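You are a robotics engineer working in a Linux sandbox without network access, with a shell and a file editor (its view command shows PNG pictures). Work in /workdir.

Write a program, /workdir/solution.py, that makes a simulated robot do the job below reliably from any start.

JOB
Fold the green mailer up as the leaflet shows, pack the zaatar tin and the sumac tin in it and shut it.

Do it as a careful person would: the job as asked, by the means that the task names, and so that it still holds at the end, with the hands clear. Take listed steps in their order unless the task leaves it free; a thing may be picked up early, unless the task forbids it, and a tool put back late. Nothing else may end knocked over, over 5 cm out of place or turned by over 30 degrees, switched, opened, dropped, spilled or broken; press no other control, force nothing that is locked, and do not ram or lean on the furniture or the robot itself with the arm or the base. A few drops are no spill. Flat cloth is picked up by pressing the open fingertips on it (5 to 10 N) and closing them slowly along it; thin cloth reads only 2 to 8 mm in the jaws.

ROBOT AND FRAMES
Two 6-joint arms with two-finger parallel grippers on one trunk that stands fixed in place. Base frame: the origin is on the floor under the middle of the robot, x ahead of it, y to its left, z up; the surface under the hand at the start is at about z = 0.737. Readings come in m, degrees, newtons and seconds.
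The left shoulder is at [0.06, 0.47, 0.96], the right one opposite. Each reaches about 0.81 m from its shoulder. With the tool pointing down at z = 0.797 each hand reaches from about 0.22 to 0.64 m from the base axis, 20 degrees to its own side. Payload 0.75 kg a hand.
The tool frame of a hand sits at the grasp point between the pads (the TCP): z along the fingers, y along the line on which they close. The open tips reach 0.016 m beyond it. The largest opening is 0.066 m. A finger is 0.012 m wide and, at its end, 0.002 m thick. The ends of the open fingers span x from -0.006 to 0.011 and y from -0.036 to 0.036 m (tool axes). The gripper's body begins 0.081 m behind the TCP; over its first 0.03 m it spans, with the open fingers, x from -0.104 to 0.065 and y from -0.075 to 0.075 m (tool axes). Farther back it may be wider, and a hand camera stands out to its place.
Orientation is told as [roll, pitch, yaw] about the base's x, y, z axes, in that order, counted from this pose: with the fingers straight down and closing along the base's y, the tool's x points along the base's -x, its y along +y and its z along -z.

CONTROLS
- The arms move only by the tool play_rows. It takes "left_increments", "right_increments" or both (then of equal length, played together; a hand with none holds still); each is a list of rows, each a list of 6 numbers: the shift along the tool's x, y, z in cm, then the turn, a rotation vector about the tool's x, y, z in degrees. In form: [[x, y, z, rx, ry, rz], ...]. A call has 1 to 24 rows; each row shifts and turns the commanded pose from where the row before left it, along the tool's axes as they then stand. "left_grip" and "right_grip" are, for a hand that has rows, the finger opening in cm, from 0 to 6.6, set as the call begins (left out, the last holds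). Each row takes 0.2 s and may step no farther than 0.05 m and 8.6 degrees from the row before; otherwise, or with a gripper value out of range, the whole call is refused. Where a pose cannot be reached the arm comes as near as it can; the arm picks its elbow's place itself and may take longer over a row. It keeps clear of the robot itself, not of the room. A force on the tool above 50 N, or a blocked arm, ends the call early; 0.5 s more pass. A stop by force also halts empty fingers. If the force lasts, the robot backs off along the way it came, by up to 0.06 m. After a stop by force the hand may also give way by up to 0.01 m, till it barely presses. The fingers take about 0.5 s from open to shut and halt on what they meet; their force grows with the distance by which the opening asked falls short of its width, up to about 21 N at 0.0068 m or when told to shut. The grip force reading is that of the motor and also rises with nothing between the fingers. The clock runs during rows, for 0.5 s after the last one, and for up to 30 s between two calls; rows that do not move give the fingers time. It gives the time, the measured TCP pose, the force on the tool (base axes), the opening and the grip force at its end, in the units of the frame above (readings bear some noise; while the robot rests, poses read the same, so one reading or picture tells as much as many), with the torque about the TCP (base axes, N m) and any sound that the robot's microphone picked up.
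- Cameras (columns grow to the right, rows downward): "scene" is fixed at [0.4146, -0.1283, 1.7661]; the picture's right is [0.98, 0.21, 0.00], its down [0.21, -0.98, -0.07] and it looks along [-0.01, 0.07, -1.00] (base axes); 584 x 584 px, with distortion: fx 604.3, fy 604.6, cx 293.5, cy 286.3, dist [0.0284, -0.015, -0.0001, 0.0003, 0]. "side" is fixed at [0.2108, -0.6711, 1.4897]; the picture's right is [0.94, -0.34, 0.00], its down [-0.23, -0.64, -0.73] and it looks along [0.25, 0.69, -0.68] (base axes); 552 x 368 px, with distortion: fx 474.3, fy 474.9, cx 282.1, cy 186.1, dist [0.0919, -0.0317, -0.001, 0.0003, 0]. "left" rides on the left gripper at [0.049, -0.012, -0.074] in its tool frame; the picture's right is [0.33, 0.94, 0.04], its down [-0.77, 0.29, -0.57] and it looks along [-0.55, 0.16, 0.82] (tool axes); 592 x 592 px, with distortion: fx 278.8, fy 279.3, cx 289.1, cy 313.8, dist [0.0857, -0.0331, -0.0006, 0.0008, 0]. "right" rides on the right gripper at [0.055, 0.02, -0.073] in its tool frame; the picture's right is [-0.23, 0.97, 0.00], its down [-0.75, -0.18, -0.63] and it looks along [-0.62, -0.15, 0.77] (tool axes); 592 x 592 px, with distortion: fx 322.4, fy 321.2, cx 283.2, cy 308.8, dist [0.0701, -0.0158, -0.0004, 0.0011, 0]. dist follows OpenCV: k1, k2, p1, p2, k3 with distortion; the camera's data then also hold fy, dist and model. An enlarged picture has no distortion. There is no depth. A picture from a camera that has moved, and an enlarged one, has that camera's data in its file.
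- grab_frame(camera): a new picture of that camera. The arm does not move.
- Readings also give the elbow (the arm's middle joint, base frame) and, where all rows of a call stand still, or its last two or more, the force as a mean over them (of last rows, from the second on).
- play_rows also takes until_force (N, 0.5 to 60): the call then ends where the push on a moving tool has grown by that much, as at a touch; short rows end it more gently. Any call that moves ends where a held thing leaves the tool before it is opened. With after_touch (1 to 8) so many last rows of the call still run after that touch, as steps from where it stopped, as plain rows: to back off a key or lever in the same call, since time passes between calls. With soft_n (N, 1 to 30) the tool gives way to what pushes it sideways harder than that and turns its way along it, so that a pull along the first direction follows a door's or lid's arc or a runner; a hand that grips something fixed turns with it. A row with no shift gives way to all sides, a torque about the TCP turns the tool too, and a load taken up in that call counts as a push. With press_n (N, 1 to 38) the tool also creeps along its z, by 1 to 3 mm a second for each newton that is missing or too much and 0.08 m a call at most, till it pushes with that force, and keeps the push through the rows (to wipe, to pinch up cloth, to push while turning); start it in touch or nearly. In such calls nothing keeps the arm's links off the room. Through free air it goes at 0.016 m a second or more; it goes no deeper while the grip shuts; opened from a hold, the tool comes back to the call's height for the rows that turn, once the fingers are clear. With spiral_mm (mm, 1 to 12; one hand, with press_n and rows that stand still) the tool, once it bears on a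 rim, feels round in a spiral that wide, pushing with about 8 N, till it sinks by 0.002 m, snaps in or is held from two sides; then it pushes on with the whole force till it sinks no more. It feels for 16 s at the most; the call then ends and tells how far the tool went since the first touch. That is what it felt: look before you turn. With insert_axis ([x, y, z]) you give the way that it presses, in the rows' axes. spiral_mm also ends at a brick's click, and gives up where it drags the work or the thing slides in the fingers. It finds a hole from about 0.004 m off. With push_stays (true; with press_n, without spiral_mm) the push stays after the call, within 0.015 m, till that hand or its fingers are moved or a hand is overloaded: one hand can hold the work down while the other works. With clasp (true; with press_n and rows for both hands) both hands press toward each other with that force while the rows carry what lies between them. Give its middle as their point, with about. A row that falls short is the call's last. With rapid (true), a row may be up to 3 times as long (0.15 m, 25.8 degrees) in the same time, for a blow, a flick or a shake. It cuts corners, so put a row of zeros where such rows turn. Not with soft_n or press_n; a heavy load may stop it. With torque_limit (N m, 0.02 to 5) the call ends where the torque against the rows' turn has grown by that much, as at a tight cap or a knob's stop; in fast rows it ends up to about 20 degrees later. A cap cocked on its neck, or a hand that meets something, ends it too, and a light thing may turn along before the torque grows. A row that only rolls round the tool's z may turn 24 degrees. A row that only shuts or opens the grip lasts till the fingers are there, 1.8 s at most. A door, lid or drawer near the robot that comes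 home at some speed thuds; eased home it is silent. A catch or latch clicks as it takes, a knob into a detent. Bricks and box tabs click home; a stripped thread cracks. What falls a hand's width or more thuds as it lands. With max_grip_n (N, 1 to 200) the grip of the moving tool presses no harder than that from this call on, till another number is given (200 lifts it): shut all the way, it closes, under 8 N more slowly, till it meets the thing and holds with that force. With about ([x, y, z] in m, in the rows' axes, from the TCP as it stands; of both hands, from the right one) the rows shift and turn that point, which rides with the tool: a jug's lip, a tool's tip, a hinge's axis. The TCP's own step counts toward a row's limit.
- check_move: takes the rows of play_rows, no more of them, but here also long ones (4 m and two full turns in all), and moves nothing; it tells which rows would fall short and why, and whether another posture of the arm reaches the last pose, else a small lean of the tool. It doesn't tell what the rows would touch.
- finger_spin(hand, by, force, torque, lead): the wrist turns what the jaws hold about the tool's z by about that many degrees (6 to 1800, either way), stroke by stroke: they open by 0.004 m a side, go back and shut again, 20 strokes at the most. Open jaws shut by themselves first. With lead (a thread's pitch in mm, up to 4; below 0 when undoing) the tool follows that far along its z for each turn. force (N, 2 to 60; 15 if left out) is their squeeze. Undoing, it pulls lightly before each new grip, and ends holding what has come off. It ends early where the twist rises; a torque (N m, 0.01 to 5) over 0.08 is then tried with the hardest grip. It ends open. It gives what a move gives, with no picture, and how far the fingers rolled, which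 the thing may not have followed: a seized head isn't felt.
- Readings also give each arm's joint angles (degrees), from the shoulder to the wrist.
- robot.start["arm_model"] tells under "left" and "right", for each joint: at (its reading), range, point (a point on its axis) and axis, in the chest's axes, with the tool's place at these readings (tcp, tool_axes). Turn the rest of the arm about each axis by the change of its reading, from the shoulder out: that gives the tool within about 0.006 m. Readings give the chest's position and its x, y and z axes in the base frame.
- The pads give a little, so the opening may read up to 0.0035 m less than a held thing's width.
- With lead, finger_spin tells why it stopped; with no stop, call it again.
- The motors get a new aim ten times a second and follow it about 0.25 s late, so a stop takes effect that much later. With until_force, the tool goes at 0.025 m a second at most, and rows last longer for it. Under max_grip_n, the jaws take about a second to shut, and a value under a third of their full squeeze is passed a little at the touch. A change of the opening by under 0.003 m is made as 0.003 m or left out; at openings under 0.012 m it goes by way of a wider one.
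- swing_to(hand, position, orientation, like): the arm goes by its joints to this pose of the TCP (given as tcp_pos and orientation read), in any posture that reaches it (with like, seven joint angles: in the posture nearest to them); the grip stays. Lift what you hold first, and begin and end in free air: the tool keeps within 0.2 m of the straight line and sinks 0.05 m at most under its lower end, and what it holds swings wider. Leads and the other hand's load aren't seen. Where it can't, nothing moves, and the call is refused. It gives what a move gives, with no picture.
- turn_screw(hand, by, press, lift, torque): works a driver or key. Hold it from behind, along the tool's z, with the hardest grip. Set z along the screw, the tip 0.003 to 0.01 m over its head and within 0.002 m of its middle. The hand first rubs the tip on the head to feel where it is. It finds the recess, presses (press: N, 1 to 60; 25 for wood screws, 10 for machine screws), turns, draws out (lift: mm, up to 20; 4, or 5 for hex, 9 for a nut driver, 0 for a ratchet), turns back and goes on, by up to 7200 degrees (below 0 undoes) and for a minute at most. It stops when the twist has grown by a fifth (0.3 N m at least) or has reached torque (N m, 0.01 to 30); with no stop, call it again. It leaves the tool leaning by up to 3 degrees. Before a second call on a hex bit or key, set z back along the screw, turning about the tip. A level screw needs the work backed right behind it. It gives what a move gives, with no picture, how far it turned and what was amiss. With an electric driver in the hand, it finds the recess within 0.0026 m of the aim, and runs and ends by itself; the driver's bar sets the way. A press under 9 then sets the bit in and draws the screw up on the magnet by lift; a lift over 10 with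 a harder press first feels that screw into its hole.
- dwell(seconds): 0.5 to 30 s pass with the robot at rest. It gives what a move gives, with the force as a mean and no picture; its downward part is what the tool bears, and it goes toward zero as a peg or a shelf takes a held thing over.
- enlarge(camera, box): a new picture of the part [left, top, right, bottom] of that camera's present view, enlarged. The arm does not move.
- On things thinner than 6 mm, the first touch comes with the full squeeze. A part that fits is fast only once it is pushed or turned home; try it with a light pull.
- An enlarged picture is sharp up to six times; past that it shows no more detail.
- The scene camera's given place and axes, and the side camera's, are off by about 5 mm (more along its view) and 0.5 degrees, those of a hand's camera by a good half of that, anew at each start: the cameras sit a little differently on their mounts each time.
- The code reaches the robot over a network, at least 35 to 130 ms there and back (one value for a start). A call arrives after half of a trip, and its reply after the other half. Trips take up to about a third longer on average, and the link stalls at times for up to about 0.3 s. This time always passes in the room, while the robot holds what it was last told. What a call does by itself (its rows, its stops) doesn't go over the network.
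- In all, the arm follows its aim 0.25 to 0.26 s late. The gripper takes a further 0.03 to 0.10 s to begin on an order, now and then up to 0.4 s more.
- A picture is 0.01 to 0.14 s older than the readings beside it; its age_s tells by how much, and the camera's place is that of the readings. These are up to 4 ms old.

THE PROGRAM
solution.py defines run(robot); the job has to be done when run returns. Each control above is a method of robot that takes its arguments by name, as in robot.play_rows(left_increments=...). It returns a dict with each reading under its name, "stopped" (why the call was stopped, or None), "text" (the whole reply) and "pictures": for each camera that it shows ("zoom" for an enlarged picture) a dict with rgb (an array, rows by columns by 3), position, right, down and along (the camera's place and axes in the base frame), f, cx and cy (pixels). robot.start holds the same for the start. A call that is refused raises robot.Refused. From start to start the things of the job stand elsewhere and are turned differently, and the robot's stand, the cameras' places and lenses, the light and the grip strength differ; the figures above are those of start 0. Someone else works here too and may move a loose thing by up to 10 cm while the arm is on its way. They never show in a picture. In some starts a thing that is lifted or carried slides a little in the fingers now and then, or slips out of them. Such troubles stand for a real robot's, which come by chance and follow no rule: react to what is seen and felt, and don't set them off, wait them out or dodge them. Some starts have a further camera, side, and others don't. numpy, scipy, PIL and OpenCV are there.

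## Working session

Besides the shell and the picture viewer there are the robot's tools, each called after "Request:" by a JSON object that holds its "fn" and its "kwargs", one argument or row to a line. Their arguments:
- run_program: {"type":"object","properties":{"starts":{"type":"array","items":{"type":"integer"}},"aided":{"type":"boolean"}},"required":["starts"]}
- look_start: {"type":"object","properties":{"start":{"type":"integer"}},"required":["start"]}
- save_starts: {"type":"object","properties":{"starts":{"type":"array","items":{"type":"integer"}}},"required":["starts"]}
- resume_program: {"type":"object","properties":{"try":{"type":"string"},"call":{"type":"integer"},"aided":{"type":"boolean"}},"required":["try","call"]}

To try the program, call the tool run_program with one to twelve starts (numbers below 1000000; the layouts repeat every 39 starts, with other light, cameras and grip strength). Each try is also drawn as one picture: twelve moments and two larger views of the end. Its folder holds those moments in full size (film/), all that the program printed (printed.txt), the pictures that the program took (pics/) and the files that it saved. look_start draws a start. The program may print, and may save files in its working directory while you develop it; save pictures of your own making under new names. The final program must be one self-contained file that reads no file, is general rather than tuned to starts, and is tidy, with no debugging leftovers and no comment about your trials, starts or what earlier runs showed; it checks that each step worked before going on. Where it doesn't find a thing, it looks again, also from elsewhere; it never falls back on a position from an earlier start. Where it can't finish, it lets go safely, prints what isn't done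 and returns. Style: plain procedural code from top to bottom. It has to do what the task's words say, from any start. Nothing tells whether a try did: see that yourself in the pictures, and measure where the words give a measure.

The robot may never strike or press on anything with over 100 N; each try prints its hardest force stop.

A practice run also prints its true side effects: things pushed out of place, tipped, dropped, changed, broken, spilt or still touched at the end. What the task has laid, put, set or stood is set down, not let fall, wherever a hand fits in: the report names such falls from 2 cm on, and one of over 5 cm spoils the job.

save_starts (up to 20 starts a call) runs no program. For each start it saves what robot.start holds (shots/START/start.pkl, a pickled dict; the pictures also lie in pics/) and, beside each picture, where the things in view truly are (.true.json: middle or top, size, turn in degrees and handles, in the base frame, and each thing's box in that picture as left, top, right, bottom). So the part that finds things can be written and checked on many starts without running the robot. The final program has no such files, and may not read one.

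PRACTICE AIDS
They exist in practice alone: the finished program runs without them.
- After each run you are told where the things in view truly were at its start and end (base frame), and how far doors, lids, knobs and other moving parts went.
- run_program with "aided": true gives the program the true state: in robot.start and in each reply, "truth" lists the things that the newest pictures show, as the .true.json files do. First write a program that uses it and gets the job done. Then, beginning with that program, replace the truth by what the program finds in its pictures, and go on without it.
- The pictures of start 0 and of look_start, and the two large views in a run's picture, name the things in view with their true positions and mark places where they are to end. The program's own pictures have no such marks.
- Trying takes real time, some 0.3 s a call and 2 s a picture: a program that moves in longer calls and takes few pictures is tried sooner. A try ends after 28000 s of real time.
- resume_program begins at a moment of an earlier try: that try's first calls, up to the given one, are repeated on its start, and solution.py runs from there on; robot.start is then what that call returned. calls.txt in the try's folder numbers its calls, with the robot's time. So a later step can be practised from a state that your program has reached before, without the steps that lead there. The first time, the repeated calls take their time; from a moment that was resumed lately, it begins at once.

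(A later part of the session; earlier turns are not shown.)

```bash
cd /workdir && ls && cat b.sh at.sh && wc -l src/*.py && cat src/g_main.py && cat src/dev.py
```

```text
__pycache__
at.sh
b.sh
dev
ed.py
pics
runs
shots
solution.py
src
start0
tmp
cat src/a_arm.py src/b_box.py src/c_eye.py src/d_job.py src/e_fold.py src/f_shut.py src/g_main.py src/dev.py > solution.py; echo "OPT.update($1)" >> solution.py; [ -n "$2" ] && cat $2 >> solution.py; python -m py_compile solution.py
# call numbers of the saved states of a run
d=$(ls -d runs/$1*); echo $d $(cat $d/printed.txt $d/log.txt 2>/dev/null | grep saved | while read a tag t v; do echo $tag=$(grep -F " $v s" $d/calls.txt | tail -1 | awk '{print $1}'); done)
  317 src/a_arm.py
   61 src/b_box.py
  364 src/c_eye.py
  182 src/d_job.py
   97 src/dev.py
   57 src/dry.py
  242 src/e_fold.py
  147 src/f_shut.py
   27 src/fake.py
  214 src/g_main.py
    4 src/x.py
 1712 total
# ---------------------------------------------------------------- the job, step by step

def lift_panel(side, name, rest, *how):
    """Prises a panel up till its edge stays off the table; rest holds the angles to be expected then."""
    for _ in range(3):
        if as_left(side)[name] < 0.55 * rest[name]:
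            prise_up(side, name, *how)
            look(side, rest)
    check(as_left(side)[name] >= 0.55 * rest[name], "the card does not come off the table")


def lift_back_wall():
    hold_down(1, tool((-30, 65, 4), 28, 90, -90), 30)
    look(-1)
    lift_panel(-1, "back", {"back": 12}, (158, 98), {"back": 44}, 22, 30, 1, 22, (80, 90), 7, 1.5)
    work(-1, push_over(-1, "back", (158, 98), 22, 40, 1, 10, (75, 92), 88, 9, 2), 20)
    check(look(-1, {"back": 36})["back"] > 25, "the back wall fell back")
    lift_off([1], 110)


def crease_back_wall():
    goal = level((394, *S["box"][1:3, 3], -1))
    for _ in range(3):
        if not close_to(goal, 12, 5):
            drag_blank(goal)
            look(1), look(-1)
    check(close_to(goal, 12, 5), "the blank does not slide to its place")
    hold_down(1, tool((-5, 180, 4), 28, 90, -90))
    work(-1, push_over(-1, "back", (158, 98), 25, 40, 1, 10, (80, 92), 142, 20, 2), 20)
    check(look(-1, {"back": 68})["back"] > 55, "the back wall fell back")
    lift_off([1], 110)


def raise_front_wall():
    """Ends with the right hand holding the wall upright."""
    if S["angles"]["front"] > 36:
        return hold_front(-1)
    ear, over = ("front ear", 1), tool((-30, 150, 120), 27, 90, 90)
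    work(1, over, 40)
    hold_down(1, tool((-18, 46, 4), 27, 90, 90), 30, 24)
    if look(-1)["front"] < 13:
        lift_panel(-1, ear, {ear: 20}, (55, 21), {ear: 45}, 0, 40, 1, 0, (86, 104), 5, 2)
        lift_by_ear(-1, 8, 1)
        check(look(-1, {"front": 21, ear: 32})["front"] >= 13, "the front wall fell back")
    push_over(-1, "front", (55, -62), -8, 44, 1, 0, (82, 90), 86, 12, 5)
    upright = pinching("front", 90, (25, -52), -20, 1, {})
    pinch(-1, upright)
    work(-1, upright, force=(0, 0, -20))
    S["angles"]["front"] = 90
    lift_off([1], 110)
    work(1, over, 40)


def keep_front(side):
    """Sees to it that this hand holds the front wall, and has the other one look."""
    if opening(side) >= 7:
        hold_front(side, 25 + 5 * bool(S["locked"]))
    look(-side)


def fold_ears(side):
    keep_front(-side)
    for wall, goal, rest, posture in (("back", 75, 35, (46, 108, -85)), ("back", 172, 88, (26, 150, -152)),
                                      ("front", 168, 90, (21, 90, -160))):
        ear = (wall + " ear", 1)
        for _ in range(2):
            if as_left(side)[ear] < rest - 11:
                sweep_ear(side, wall, goal, posture)
                look(side, {ear: rest, "back": S["angles"]["back"]})
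        check(as_left(side)[ear] >= rest - 15, f"the {wall} ear does not stay folded")


def lift_side_wall(side):
    outer, top, inner = SIDE_WALL
    keep_front(-side)
    if as_left(side)[outer] < 30:
        lift_panel(side, inner, {top: 4, inner: 17}, (53.1, 16), {top: 24, inner: 34}, 0, 40, -1, 0, (86, 98), 6, 3)
        raise_side(side)
        check(look(side, {outer: 46, top: 7, inner: 36}, VIEWS[::-1])[outer] >= 30, "the side wall fell back")


def lock_side_wall(side):
    outer, top, inner = SIDE_WALL
    if S["locked"]:
        keep_front(-side)
    else:
        hold_front(side, 33, 12)
        look(-side)
        hold_ears(-side)
        let_go(side)
        angles = look(side, {"front": 90, "back": 90})
        check(min(angles["front"], angles["back"]) > 83, "the walls are not held upright")
    iron_top(side)
    look(side, {outer: 50, top: 46, inner: 45}, VIEWS[::-1])
    roll_in(side)
    check(look(side, dict.fromkeys(SIDE_WALL, 90))[outer] > 76, "the tabs did not catch")
    S["locked"] += ["front", "back"] + [(name, side) for name in ("outer", "top", "inner", "front ear", "back ear")]
    S["angles"].update(dict.fromkeys(S["locked"], 90))
    if opening(-side) >= 7:
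        lift_off([-side], 100)
        look(-side, {("front ear", 1): 90, ("back ear", 1): 87})


def centre_box():
    keep_front(-1)
    carry(-1, level((375, 0, S["box"][2, 3], 0)))
    let_go(-1)
    look(-1)
    move({-1: parked(-1)}, 45)


def pack_tins():
    for name, across in zip(TINS, (-37, 35)):
        look(1)
        if name not in S["packed"]:
            pack_tin(name, across)
            S["packed"].append(name)


def fold_lid():
    look(-1), look(1)
    fold_wings()
    bend_tuck()
    look(-1, {"lid": 49, "tuck": 50})
    angles = look(1)
    check(angles["lid"] > 36 and angles["tuck"] > 25, "the wings are not inside")


def close_lid():
    shut_lid()
    check(look(1, {"lid": 90, "tuck": 90})["lid"] > 84, "the lid sprang open")
    S["locked"] = list(PANELS)


def put_board_back():
    """Slides the shut mailer out of the way and the board to where it lay."""
    home, half = S["board home"]
    way = min(0, home[1, 3] - abs(home[1, :2]) @ half - 135 - S["box"][1, 3])
    move({1: parked(1)}, 45)
    if way < -15:
        press_and_slide({-1: [tool((0, way * part, 57), 18, 245, 0) for part in np.linspace(0, 1, 6)]}, 7, 60)
        S["box"] = S["box"] @ pose((0, way, 0))
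    move({-1: parked(-1)}, 45)
    S["tins"] = {}
    for _ in range(4):
        S["board"] = find_board(apply(S["board"], [(-30, 0, 0), (30, 0, 0)]))[0]
        start, goal = (np.linalg.inv(S["box"]) @ T for T in (S["board"], home))
        turn, spin = (heading(goal) - heading(start) + 90) % 180 - 90, (heading(start) + 50) % 180 - 140
        if np.linalg.norm((goal - start)[:2, 3]) < 15 and abs(turn) < 10:
            return move({1: parked(1)}, 45)
        press_and_slide({1: [from_shoulder(1, start[:3, 3] + (goal - start)[:3, 3] * (part, part, 0), spin=spin + turn * part)
                             for part in np.linspace(0, 1, 6)]}, 14, 66)
        S["board"] = home
    raise Failed("the board does not slide back")


def withdraw():
    """Both hands let go and rise clear of the work."""
    for side in sorted(HAND, key=lambda side: -S["force"][side][2]):
        start = here(side)
        if start[2, 3] < 145 or opening(side) < 60:
            move({side: start}, grip={side: min(66, opening(side) + 12)}, rest=2)
            move({side: [shifted(back_off(start, 25), z=12), shifted(back_off(start, 45), y=20 * side, z=80)]}, 12, rest=0)


def attempt(step, *arguments):
    """Does a step. Where it fails, the hands let go and look again, and it is begun anew."""
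    for again in (True, True, False):
        try:
            return step(*arguments)
        except Failed as trouble:
            failed(step, trouble)  # DEV
            if not again:
                raise
        withdraw()
        if S["angles"] and step is not put_board_back:
            for side in HAND:
                look(side, {name: angle for name, angle in as_left(side).items()
                            if name[1] != -1 and name not in as_left(side, dict.fromkeys(S["locked"]))})


STEPS = [("making room for the blank", make_room),
         ("truing the arms", calibrate),
         ("lifting the back wall", lift_back_wall),
         ("creasing the back wall", crease_back_wall),
         ("raising the front wall", raise_front_wall),
         ("folding the left ears", fold_ears, 1),
         ("folding the right ears", fold_ears, -1),
         ("raising the right side wall", lift_side_wall, -1),
         ("locking the right side wall", lock_side_wall, -1),
         ("raising the left side wall", lift_side_wall, 1),
         ("locking the left side wall", lock_side_wall, 1),
         ("bringing the box to the middle", centre_box),
         ("packing the tins", pack_tins),
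         ("folding the wings and the tuck flap", fold_lid),
         ("shutting the lid", close_lid),
         ("putting the board back", put_board_back)]


def run(robot):
    begin(robot)
    for done, (_, step, *arguments) in enumerate(STEPS):
        if not stage(robot, done): continue  # DEV
        try:
            attempt(step, *arguments)
        except (Failed, robot.Refused) as trouble:
            print(f"Stopped: {trouble}. Not done:", ", ".join(title for title, *_ in STEPS[done:][:2]))  # DEV [:2]
            try:
                withdraw()
            except (Failed, robot.Refused):
                print("The hands could not be taken clear.")
            return


import pickle
np.set_printoptions(suppress=True,precision=1,linewidth=200)
TN={'front':'front wall','back':'back wall','lid':'lid','tuck':'tuck flap'}
for g,n in HAND.items():
    TN.update({('outer',g):n+' outer wall',('top',g):n+' wall top',('inner',g):n+' inner wall',('front ear',g):n+' front ear',('back ear',g):n+' back ear',('wing',g):n+' lid wing'})
def short(k): return k if isinstance(k,str) else k[0].replace('front ','f').replace('back ','b')+'.LR'[k[1]]
def truth(r=None): return {t['name'].replace('green mailer','').strip():t for t in (r or S['reply']).get('truth',[])}
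def true_box(r=None):
    T=truth(r);m=T[''];return level((*(np.array(m['centre'])*1000),m['yaw']+90))
def show(tag,hs=(),r=None):
    T=TR;m=truth(r).get('');A=S.setdefault('true',{});ch=[]
    for k,v in TN.items():
        if v in T and abs(T[v]['now']-A.get(k,0))>0.9: ch.append(f"{short(k)}={T[v]['now']:.0f}");A[k]=T[v]['now']
    b=''
    if m:
        d=difference(S['box'],true_box(r))[[0,1,2,5]].round().astype(int).tolist()+[m['tilt']]
        if d!=S.get('lastd'): b='box'+str(d).replace(' ','')
        S['lastd']=d
    f=lambda a:str(np.round(a).astype(int).tolist()).replace(' ','')
    (print if S.get('verbose') or S.get('zs') else log)(tag,*['.LR'[g]+'e'+f((here(g)-aimed(g))[:3,3])+'F'+f(S['reply'][HAND[g]+'_wrist_force']) for g in hs],b,*ch,*[l for l in S['reply']['text'].split('\n') if l and not l.startswith(('left','right','chest','t:'))])
TR={};CNT=[0]
class Spy:
    def __init__(s,rb): s.rb=rb;s.start=rb and rb.start;s.Refused=rb and rb.Refused
    def __getattr__(s,n):
        def f(**k):
            r=getattr(s.rb,n)(**k);TR.update({k:dict(v,n=CNT[0]) for k,v in truth(r).items()} if 'truth' in r else {});CNT[0]+=n=='check_move'
            if any(w in r['text'].lower() for w in('click','sound','thud','crack')): log('SOUND',{k:v for k,v in r.items() if 'sound' in k or 'hear' in k})
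            return r
        return f
def save(tag='state'):
    pickle.dump({k:v for k,v in S.items() if k not in('robot',)},open(tag+'.pkl','wb'));log('saved',tag,'t',S['reply']['t'])
def load(robot,run,tag='state'):
    import glob
    S.update(pickle.load(open(glob.glob(f'/workdir/runs/{run}*/{tag}.pkl')[0],'rb')));S['robot']=Spy(robot)
def snap(name='side',r=170):
    if name not in S['cameras']: room_picture(name)
    return room_picture(name,apply(S['box'],[(x,y,z) for x in(-r*.7,r*.7) for y in(-r,r) for z in(0,r)]))
def tangles():
    T=TR;A=dict(S['angles'])
    for k,v in TN.items():
        if v in T: A[k]=T[v]['now']
    return A
def keep(p,tag):
    n=S['nk']=S.get('nk',0)+1
    pickle.dump(dict(pics=[{k:v for k,v in q.items() if k not in('smooth','card')} for q in p],box=S['box'],angles=dict(S['angles']),tag=tag,true={k:TR[v]['now'] for k,v in TN.items() if v in TR and TR[v]['n']>CNT[0]-len(p)},hands={g:here(g) for g in HAND},gaps={g:opening(g) for g in HAND}),open(f'look{n:02d}.pkl','wb'))
def tlook(sides,tag=''):
    """aided stand-in for look()"""
    P=[hand_picture(g) for g in sides]+[snap('scene',215)];T=TR
    if S.get('zs'): zshow('',sides[0])
    for k,v in TN.items():
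        if v in T: S['angles'][k]=T[v]['now']
    if '' in T:
        tb=level((*(np.array(T['']['centre'])*1000),T['']['yaw']+90))
        if 'toff' not in S: S['toff']=S['box']@np.linalg.inv(tb)
        d=difference(S['box'],S['toff']@tb);S['box']=S['box']@level((d[0],d[1],0,d[5]))
    print('LOOK',tag,*[f'{short(k)}={v:.0f}' for k,v in S['angles'].items() if abs(v)>1.5 and abs(v-S.get('la',{}).get(k,0))>.9],'' in T and (d[[0,1,5]].round().astype(int).tolist(),T['']['tilt']));S['la']=dict(S['angles'])
    keep(P,tag)
def zshow(tag,g,cam='side'):
    hs=[g] if g else HAND
    if not S.get('zs'): return show(tag,hs)
    if cam not in S['cameras']: room_picture(cam)
    room_picture(cam,apply(S['box'],[(x,y*g,z) for x in(-70,70) for y in(70,210) for z in(0,130)] if S['zs']==1 else [(x,y,z) for x in(-80,80) for y in(-110,110) for z in(0,190)]))
    if S['zs']==3: S['robot'].grab_frame(camera=HAND[-g or 1])
    show(tag,hs)
def guard(f):
    import traceback
    try: f()
    except Exception as e: print('EXC',repr(e)[:200],*[f'{t.name}:{t.lineno}' for t in traceback.extract_tb(e.__traceback__)[1:]])
def looked(before,exp,e):
    o=[]
    for k,v in S['angles'].items():
        t=TR.get(TN[k]);t=t['now'] if t and t['n']>=CNT[0]-1 else None
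        bad=t is not None and abs(t-v)>3
        if k in exp or abs(v-before[1].get(k,0))>4 or bad: o.append(f'{short(k)}={v:.0f}'+(f'/{t:.0f}' if bad else '?'*(t is None)))
    d=difference(before[0],S['box'])[[0,1,5]].round().astype(int).tolist();m=TR.get('')
    if m and m['n']>=CNT[0]-1:
        tb=level((*(np.array(m['centre'])*1000),m['yaw']+90));S.setdefault('toff',S['box']@np.linalg.inv(tb));er=difference(S['box'],S['toff']@tb)[[0,1,5]]
        if abs(er).max()>2.5 or m['tilt']: o.append(f"ERR{er}t{m['tilt']}")
    log('L%d'%S['nk'],*o,*([d] if max(map(abs,d))>2 else []),round(e))
def log(*a):
    print(*a,file=open('log.txt','a'))
    if OPT.get('talk'): print(*a)
def failed(step,e):
    import traceback
    a=('FAIL t',S['reply']['t'],str(e)[:110],*[f'{t.name}:{t.lineno}' for t in traceback.extract_tb(e.__traceback__)[1:] if t.name not in('work','move','play','check')])
    print(*a);print(*a,file=open('log.txt','a'));snap('side' if 'side' in S['robot'].start['pictures'] or 'side' in S['cameras'] else 'scene')
    if OPT.get('stop'): raise SystemExit
OPT={}
def stage(robot,n):
    """OPT: run (state to load), first, last, set"""
    if n==0: S['robot']=Spy(robot)
    if n<OPT.get('first',0) or n>OPT.get('last',99): return False
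    if n==OPT.get('first',0):
        if 'run' in OPT: load(robot,OPT['run'],OPT.get('tag',f's{n}'))
        S.update(zs=0,verbose=0);S.update(OPT.get('set',{}))
    else: save(f's{n}')
    return True
```

```bash
cd /workdir && cat src/a_arm.py src/b_box.py
```

```text
"""Folds the green mailer, packs the two tins in it and shuts it.

Lengths are in mm, angles in degrees, forces in N. A hand is named by its side: +1 left, -1 right.
A hand's pose has the tool's axes and lies between the fingertips. Poses of the work are given in
the mailer's frame: origin in the middle of its bottom, x toward the lid, y to the left, z up.
"""
import re

import cv2
import numpy as np
from scipy.ndimage import map_coordinates
from scipy.optimize import least_squares
from scipy.spatial.transform import Rotation

S = {}  # all that is known of the robot and the work


class Failed(Exception):
    """A step could not be done."""


def check(holds, trouble):
    if not holds:
        raise Failed(trouble)


# ---------------------------------------------------------------- geometry

def cos(angle):
    return np.cos(np.radians(angle))


def sin(angle):
    return np.sin(np.radians(angle))


def rot(axes, angles):
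    return Rotation.from_euler(axes, angles, degrees=True).as_matrix()


def pose(point=(0, 0, 0), axes=np.eye(3)):
    T = np.eye(4)
    T[:3, :3], T[:3, 3] = axes, point
    return T


def twist(x):
    """The pose made of a shift x[:3] and a rotation vector x[3:]."""
    return pose(x[:3], Rotation.from_rotvec(x[3:6], degrees=True).as_matrix())


def difference(A, B):
    """The twist that leads from A to B, in the axes of A."""
    D = np.linalg.inv(A) @ B
    return np.r_[D[:3, 3], Rotation.from_matrix(D[:3, :3]).as_rotvec(degrees=True)]


def apply(T, points):
    return np.asarray(points) @ T[:3, :3].T + T[:3, 3]


def shifted(T, x=0, y=0, z=0):
    return pose((x, y, z)) @ T


def back_off(T, distance):
    return T @ pose((0, 0, -distance))


def mirrored(T, side):
    """A pose laid out for the left side, taken to the given side."""
    M = np.diag([1.0, side, 1, 1])
    return M @ T @ M


def heading(T):
    return np.degrees(np.arctan2(T[1, 0], T[0, 0]))


# ---------------------------------------------------------------- the arms

HAND = {1: "left", -1: "right"}
DOWN = np.diag([-1.0, 1, -1])
TIP = pose((2.5, 0, 16))
UPPER_ARM, FOREARM, WRIST = np.array([59.55, 0, 300]), 300, 199.7
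JOINT_LOW = np.array([-174, -103, 3, -174, 8, -174])
JOINT_HIGH = np.array([174, 69.5, 177, 174, 125, 174])
STIFFNESS = np.array([1.5, 5.9, 5.5, 0.3, 1.7, 0.25])  # N m per degree
FRICTION = np.array([0.14, 0.18, 0.42, 0.1, 0.2, 0.11])  # degrees by which a joint trails


def shoulder(side):
    return np.array([60.0, 470 * side, 960])


def forward(side, q):
    """The hand's pose (base frame) at the joint angles q."""
    waist = rot("z", q[0])
    forearm = waist @ rot("y", q[1] + q[2] - 90)
    R = forearm @ rot("XYX", q[3:]) @ rot("y", 90)
    elbow = shoulder(side) + waist @ rot("y", q[1]) @ UPPER_ARM
    return pose(elbow + forearm[:, 0] * FOREARM + R[:, 2] * WRIST, R) @ TIP


def inverse(side, T):
    """The joint angles for a pose of the hand (base frame)."""
    w = apply(T @ np.linalg.inv(TIP), (0, 0, -WRIST)) - shoulder(side)
    out, far, upper = np.hypot(w[0], w[1]), np.linalg.norm(w), np.linalg.norm(UPPER_ARM)
    rise = np.arctan2(w[2], out) + np.arccos(np.clip((upper**2 + far**2 - FOREARM**2) / (2 * upper * far), -1, 1))
    waist = np.degrees(np.arctan2(w[1], w[0]))
    lift = 90 - np.degrees(rise + np.arctan2(UPPER_ARM[0], UPPER_ARM[2]))
    dip = np.degrees(np.arctan2(upper * np.sin(rise) - w[2], out - upper * np.cos(rise)))
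    wrist = Rotation.from_matrix(rot("ZY", [waist, dip]).T @ T[:3, :3] @ rot("y", -90))
    return np.r_[waist, lift, dip + 90 - lift, wrist.as_euler("XYX", degrees=True)]


def in_reach(side, T):
    q = inverse(side, T)
    return np.abs(forward(side, q) - T).max() < 0.1 and (q > JOINT_LOW).all() and (q < JOINT_HIGH).all()


def reachable(side, T):
    """The pose itself (base frame), or else the least leaning of it that the arm reaches."""
    def leaning(x):
        return T @ twist(np.r_[0, 0, 0, x])

    def excess(x):
        q = inverse(side, leaning(x))
        stretch = np.linalg.norm(apply(leaning(x) @ np.linalg.inv(TIP), (0, 0, -WRIST)) - shoulder(side)) - 598
        return np.r_[x / 30, np.maximum(np.r_[q - JOINT_HIGH, JOINT_LOW - q, stretch] + 0.5, 0)]

    x = np.zeros(3) if in_reach(side, T) else least_squares(excess, np.zeros(3), diff_step=1e-3).x
    if np.linalg.norm(x) > 25 or not in_reach(side, leaning(x)):
        raise Failed(f"the {HAND[side]} arm does not reach")
    return leaning(x)


def between(side, A, B, part):
    """A pose on the straight way from A to B (base frame), on which the wrist never winds past its ends."""
    q = (1 - part) * inverse(side, A) + part * inverse(side, B)
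    return pose((1 - part) * A[:3, 3] + part * B[:3, 3], forward(side, q)[:3, :3])


def lead(side, q, moving, force):
    """By how much the soft joints must be led to stand at q and push with that force at the tips."""
    waist = rot("z", q[0])
    forearm = waist @ rot("YX", [q[1] + q[2] - 90, q[3]])
    along = (forearm @ rot("y", q[4]))[:, 0]
    elbow = shoulder(side) + waist @ rot("y", q[1]) @ UPPER_ARM
    wrist = elbow + forearm[:, 0] * FOREARM
    axes = np.array([waist[:, 2], waist[:, 1], waist[:, 1], forearm[:, 0], forearm[:, 1], along])
    pivots = np.array([shoulder(side), shoulder(side), elbow, wrist, wrist, wrist])

    def torques(point, push):
        return (np.cross(point - pivots, push) * axes).sum(1) / 1000

    weight = (torques(0.3 * shoulder(side) + 0.7 * elbow, (0, 0, 7.85)) * [0, 1, 0, 0, 0, 0]
              + torques((elbow + wrist) / 2, (0, 0, 7.35)) + torques(wrist + along * 100, (0, 0, 7.35)))
    sag = weight * [0, 0.15, 0.25, 0, 0, 0] + [0, 0, 0, 0, 0.2, 0]
    drag = moving * (FRICTION + abs(weight) * [0, 0.085, 0, 0, 0, 0])
    return sag + drag + torques(forward(side, q)[:3, 3], force) / STIFFNESS


def read_pose(side):
    reply, name = S["reply"], HAND[side]
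    return pose(np.array(reply[name + "_tcp_pos"]) * 1000, rot("xyz", reply[name + "_orientation"]) @ DOWN) @ TIP


def joints(side):
    """The true joint angles: the readings with their calibrated offsets."""
    return inverse(side, read_pose(side)) + S["offsets"][side]


def here(side):
    """Where the hand is, in the mailer's frame."""
    return np.linalg.inv(S["box"]) @ forward(side, joints(side))


def aimed(side):
    """Where the hand was last sent, in the mailer's frame."""
    return np.linalg.inv(S["box"]) @ S["aim"][side]


def opening(side):
    return S["reply"][HAND[side] + "_grip_width"] * 1000


def swing(side, T):
    """Takes the arm by its joints to a pose (base frame), which also makes its command known."""
    tcp = T @ np.linalg.inv(TIP)
    angles = Rotation.from_matrix(T[:3, :3] @ DOWN).as_euler("xyz", degrees=True)
    S["reply"] = S["robot"].swing_to(hand=HAND[side], position=(tcp[:3, 3] / 1000).tolist(), orientation=angles.tolist())
    S["command"][side] = S["aim"][side] = T
    S["force"][side] = np.zeros(3)


def play(commands, grip, **options):
    """Sends lists of commanded poses (base frame) as rows, after checking that none falls short."""
    while any(commands.values()):
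        rows = {}
        for side, poses in commands.items():
            chain = np.array([S["command"][side]] + poses[:24]) @ np.linalg.inv(TIP)
            rows[HAND[side] + "_increments"] = [(difference(A, B) * [0.1, 0.1, 0.1, 1, 1, 1]).tolist()
                                                for A, B in zip(chain, chain[1:])]
        verdict = S["robot"].check_move(**rows)["text"]
        if "short" in verdict:
            raise Failed(verdict)
        grips = {HAND[side] + "_grip": float(width) / 10 for side, width in grip.items()}
        S["reply"] = S["robot"].play_rows(**rows, **grips, **options)
        stopped = S["reply"]["stopped"]
        if not stopped:
            S["command"].update({side: poses[:24][-1] for side, poses in commands.items()})
            commands = {side: poses[24:] for side, poses in commands.items()}
            continue
        standing, S["command"] = S["command"], {side: read_pose(side) for side in HAND}
        show('STOP', HAND)  # DEV
        if "left the tool" not in stopped:
            for side in HAND:
                S["aim"][side], S["force"][side] = forward(side, joints(side)), np.zeros(3)
            raise Failed(stopped)
        # Card that springs away from between the fingers also ends a call: take it up where it ended.
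        done = int(re.search(r"\d+", stopped).group()) - 1
        count = max(map(len, commands.values()))
        commands = {side: commands.get(side, [standing[side]] * count)[done:] for side in HAND}


def move(paths, step=25, grip=None, force=None, rest=1, **options):
    """Moves the hands through poses {side: pose or list}, at most step mm a row.

    force {side: vector or list} is what the tips are to push with at those poses.
    """
    paths = {side: [reachable(side, S["box"] @ T) for T in np.reshape(path, (-1, 4, 4))] for side, path in paths.items()}
    count = max(map(len, paths.values()))
    pushes = {side: np.broadcast_to((force or {}).get(side, 0.0), (count, 3)) @ S["box"][:3, :3].T for side in paths}
    before = {side: joints(side) for side in paths}
    commands = {side: [] for side in paths}
    aim, push = dict(S["aim"]), dict(S["force"])
    for i in range(count):
        ways = {side: difference(aim[side], paths[side][i]) for side in paths}
        rows = max(max(np.linalg.norm(way[:3]) / step, np.linalg.norm(way[3:]) / min(6, step),
                       np.linalg.norm(pushes[side][i] - push[side]) / 8) for side, way in ways.items())
        rows = max(1, int(np.ceil(rows)))
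        for side in paths:
            for part in np.arange(1, rows + 1) / rows:
                q = inverse(side, reachable(side, between(side, aim[side], paths[side][i], part)))
                change, before[side] = q - before[side], q
                S["moving"][side] = np.where(abs(change) > 0.03, np.sign(change), S["moving"][side])
                ahead = lead(side, q, S["moving"][side], push[side] + (pushes[side][i] - push[side]) * part)
                commands[side].append(forward(side, q + ahead - S["offsets"][side]))
            aim[side], push[side] = paths[side][i], pushes[side][i]
    chain = {side: [S["command"][side]] for side in paths}
    for targets in zip(*commands.values()):
        ways = [difference(chain[side][-1], T) for side, T in zip(paths, targets)]
        rows = 1 + int(max(max(np.linalg.norm(way[:3]) / 48, np.linalg.norm(way[3:]) / 8.4) for way in ways))
        for side, way in zip(paths, ways):
            chain[side] += [chain[side][-1] @ twist(way * (j + 1) / rows) for j in range(rows)]
    play({side: poses[1:] + poses[-1:] * rest for side, poses in chain.items()}, grip or {}, **options)
    S["aim"], S["force"] = aim, push


def tool(point, lean=0, toward=0, spin=0):
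    """Tips at point, the hand leaning toward that azimuth; at spin 0 the fingers close along y."""
    return pose(point, rot("ZYZ", [toward, lean, spin - toward]) @ DOWN)


def touch_down(poses, newtons):
    """Sets the fingertips {side: pose} down on what lies there. Gives the poses in which they bear.

    The joints give by about a millimetre for each newton, so the push also finds a surface that lies lower.
    """
    move(poses, force={side: (0, 0, newtons / 2) for side in poses}, rest=0)
    move({side: [T] * 5 for side, T in poses.items()},
         force={side: [(0, 0, z * newtons) for z in (0.2, -0.1, -0.4, -0.7, -1)] for side in poses})
    found = {side: pose(here(side)[:3, 3], T[:3, :3]) for side, T in poses.items()}
    move(found, force={side: (0, 0, -newtons) for side in poses}, rest=0)
    return found


def begin(robot):
    S.update(robot=robot, reply=robot.start, box=pose(), table=742, model=card_model(), angles={}, locked=[], tins={}, packed=[], cameras={})
    for key in ("offsets", "mount", "moving"):
        S[key] = {side: np.zeros(6) for side in HAND}
    S["force"] = {side: np.zeros(3) for side in HAND}
    S["command"] = {side: read_pose(side) for side in HAND}
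    S["aim"] = dict(S["command"])


def slide(paths, newtons):
    """Draws what lies under the pressing fingertips along these paths, and makes up for what it trails."""
    force = {}
    for side, path in paths.items():
        way = (path[-1] - path[0])[:3, 3]
        # An arm that stretches digs in if it meets more friction than it is led for, one that pulls if it meets less.
        stretches = way @ (path[0][:3, 3] - apply(np.linalg.inv(S["box"]), shoulder(side))) > 0
        force[side] = ((0.6 if stretches else 0.3) * way / (np.linalg.norm(way) + 2) - (0, 0, 1)) * newtons
    move(paths, 10, force=force)
    if len(paths) == 1:
        move({side: shifted(path[-1], *(path[-1] - here(side))[:2, 3])}, 5, force=force)


def lift_off(sides, height):
    """Takes the push away, then lifts the hands."""
    move({side: [here(side), shifted(here(side), z=8), shifted(aimed(side), z=height)] for side in sides}, rest=0)


def work(side, path, step=25, grip=None, force=(0, 0, 0), **options):
    """Moves one hand through poses that are laid out for the left side."""
    move({side: mirrored(np.array(path), side)}, step, None if grip is None else {side: grip},
         {side: np.array(force) * (1, side, 1)}, **options)


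def hold_down(side, T, newtons=25, grip=40, height=70):
    """One hand comes down on the card at a pose laid out for the left side and stays pressing."""
    work(side, [shifted(T, z=height), shifted(T, z=15)], 35, grip, rest=0)
    touch_down({side: mirrored(T, side)}, newtons)


# ---------------------------------------------------------------- the mailer

def symmetric(half):
    return half + [(x, -y) for x, y in half[::-1]]


CARD, BOARD, TIN = 3.0, 10, 28  # thicknesses
TINS = ("zaatar", "sumac")
EAR = [(0, 3.5), (51, 3.5), (55, 7), (55, 37.5), (30.5, 51), (0, 53.5)]
WING = [(0, 2), (11.8, 5), (20.8, 12), (30.3, 23), (38.1, 36), (46.1, 52.5), (46.1, 92), (0, 108.5)]

# Each panel: its parent, its crease's place and heading in the parent's frame, and its outline in
# its own frame, in which x runs away from the crease and z points into the finished box.
PANELS = {
    "bottom": (None, (0, 0), 0, symmetric([(59, 93.2), (-59, 93.2)])),
    "front": ("bottom", (-59, 0), 180, symmetric([(44.4, 2.8), (47.2, 7.8), (55, 11), (55, 90), (0, 90)])),
    "back": ("bottom", (59, 0), 0, symmetric([(55, 90), (0, 90)])),
    "lid": ("back", (55, 0), 0, symmetric([(115, 82.3), (0, 82.3)])),
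    "tuck": ("lid", (115, 0), 0,
             symmetric([(49.3, 55.6), (47.6, 64), (42.9, 71.2), (35.7, 75.9), (27.3, 77.6), (0, 77.6)])),
}
for g in HAND:
    PANELS["outer", g] = ("bottom", (0, 93.2 * g), 90 * g, symmetric([(55.1, 60.5), (0, 60.5)]))
    PANELS["top", g] = (("outer", g), (55.1, 0), 0, symmetric([(6.9, 56.2), (0, 56.5)]))
    PANELS["inner", g] = (("top", g), (6.9, 0), 0, symmetric([(53.1, 53.5), (0, 56.2)]))
    PANELS["front ear", g] = ("front", (0, -90 * g), -90 * g, [(x, y * g) for x, y in EAR][::g])
    PANELS["back ear", g] = ("back", (0, 90 * g), 90 * g, [(x, -y * g) for x, y in EAR][::-g])
    PANELS["wing", g] = ("lid", (0, 82.2 * g), 90 * g, [(x, -y * g) for x, y in WING][::-g])
SIDE_WALL = [("outer", 1), ("top", 1), ("inner", 1)]


def panels(angles):
    """The frames of all panels in the mailer's frame, with the creases at these angles."""
    frames = {None: np.eye(4)}
    for name, (parent, (x, y), turn, _) in PANELS.items():
        c, s, C, Z = cos(turn), sin(turn), cos(angles.get(name, 0)), sin(angles.get(name, 0))
        frames[name] = frames[parent] @ [[c * C, -s, -c * Z, x], [s * C, c, -s * Z, y], [Z, 0, C, 0], [0, 0, 0, 1]]
    return frames


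def crease(name, angles):
    """The frame of a panel as it would lie unfolded."""
    return panel(name, {**angles, name: 0})


def panel(name, angles):
    return panels(angles)[name]


def pad(hinge, angle, point, rise, slant, gap, flip=1, turn=0):
    """The hand with the end of its outer pad at a point of a panel that stands at angle about hinge.

    The hand itself stands at the angle rise about the hinge, slants along it and is turned about the
    upright. The fingers are gap apart; flip is the direction along the hinge in which the camera sits.
    """
    z = -np.array([cos(rise) * cos(slant), sin(slant), sin(rise) * cos(slant)])
    y = -flip * np.array([-sin(rise), 0, cos(rise)])
    axes = rot("z", turn) @ np.c_[np.cross(y, z), y, z]
    return hinge @ pose(rot("y", -angle) @ point, axes) @ pose((0, -flip * gap / 2, 0))
```

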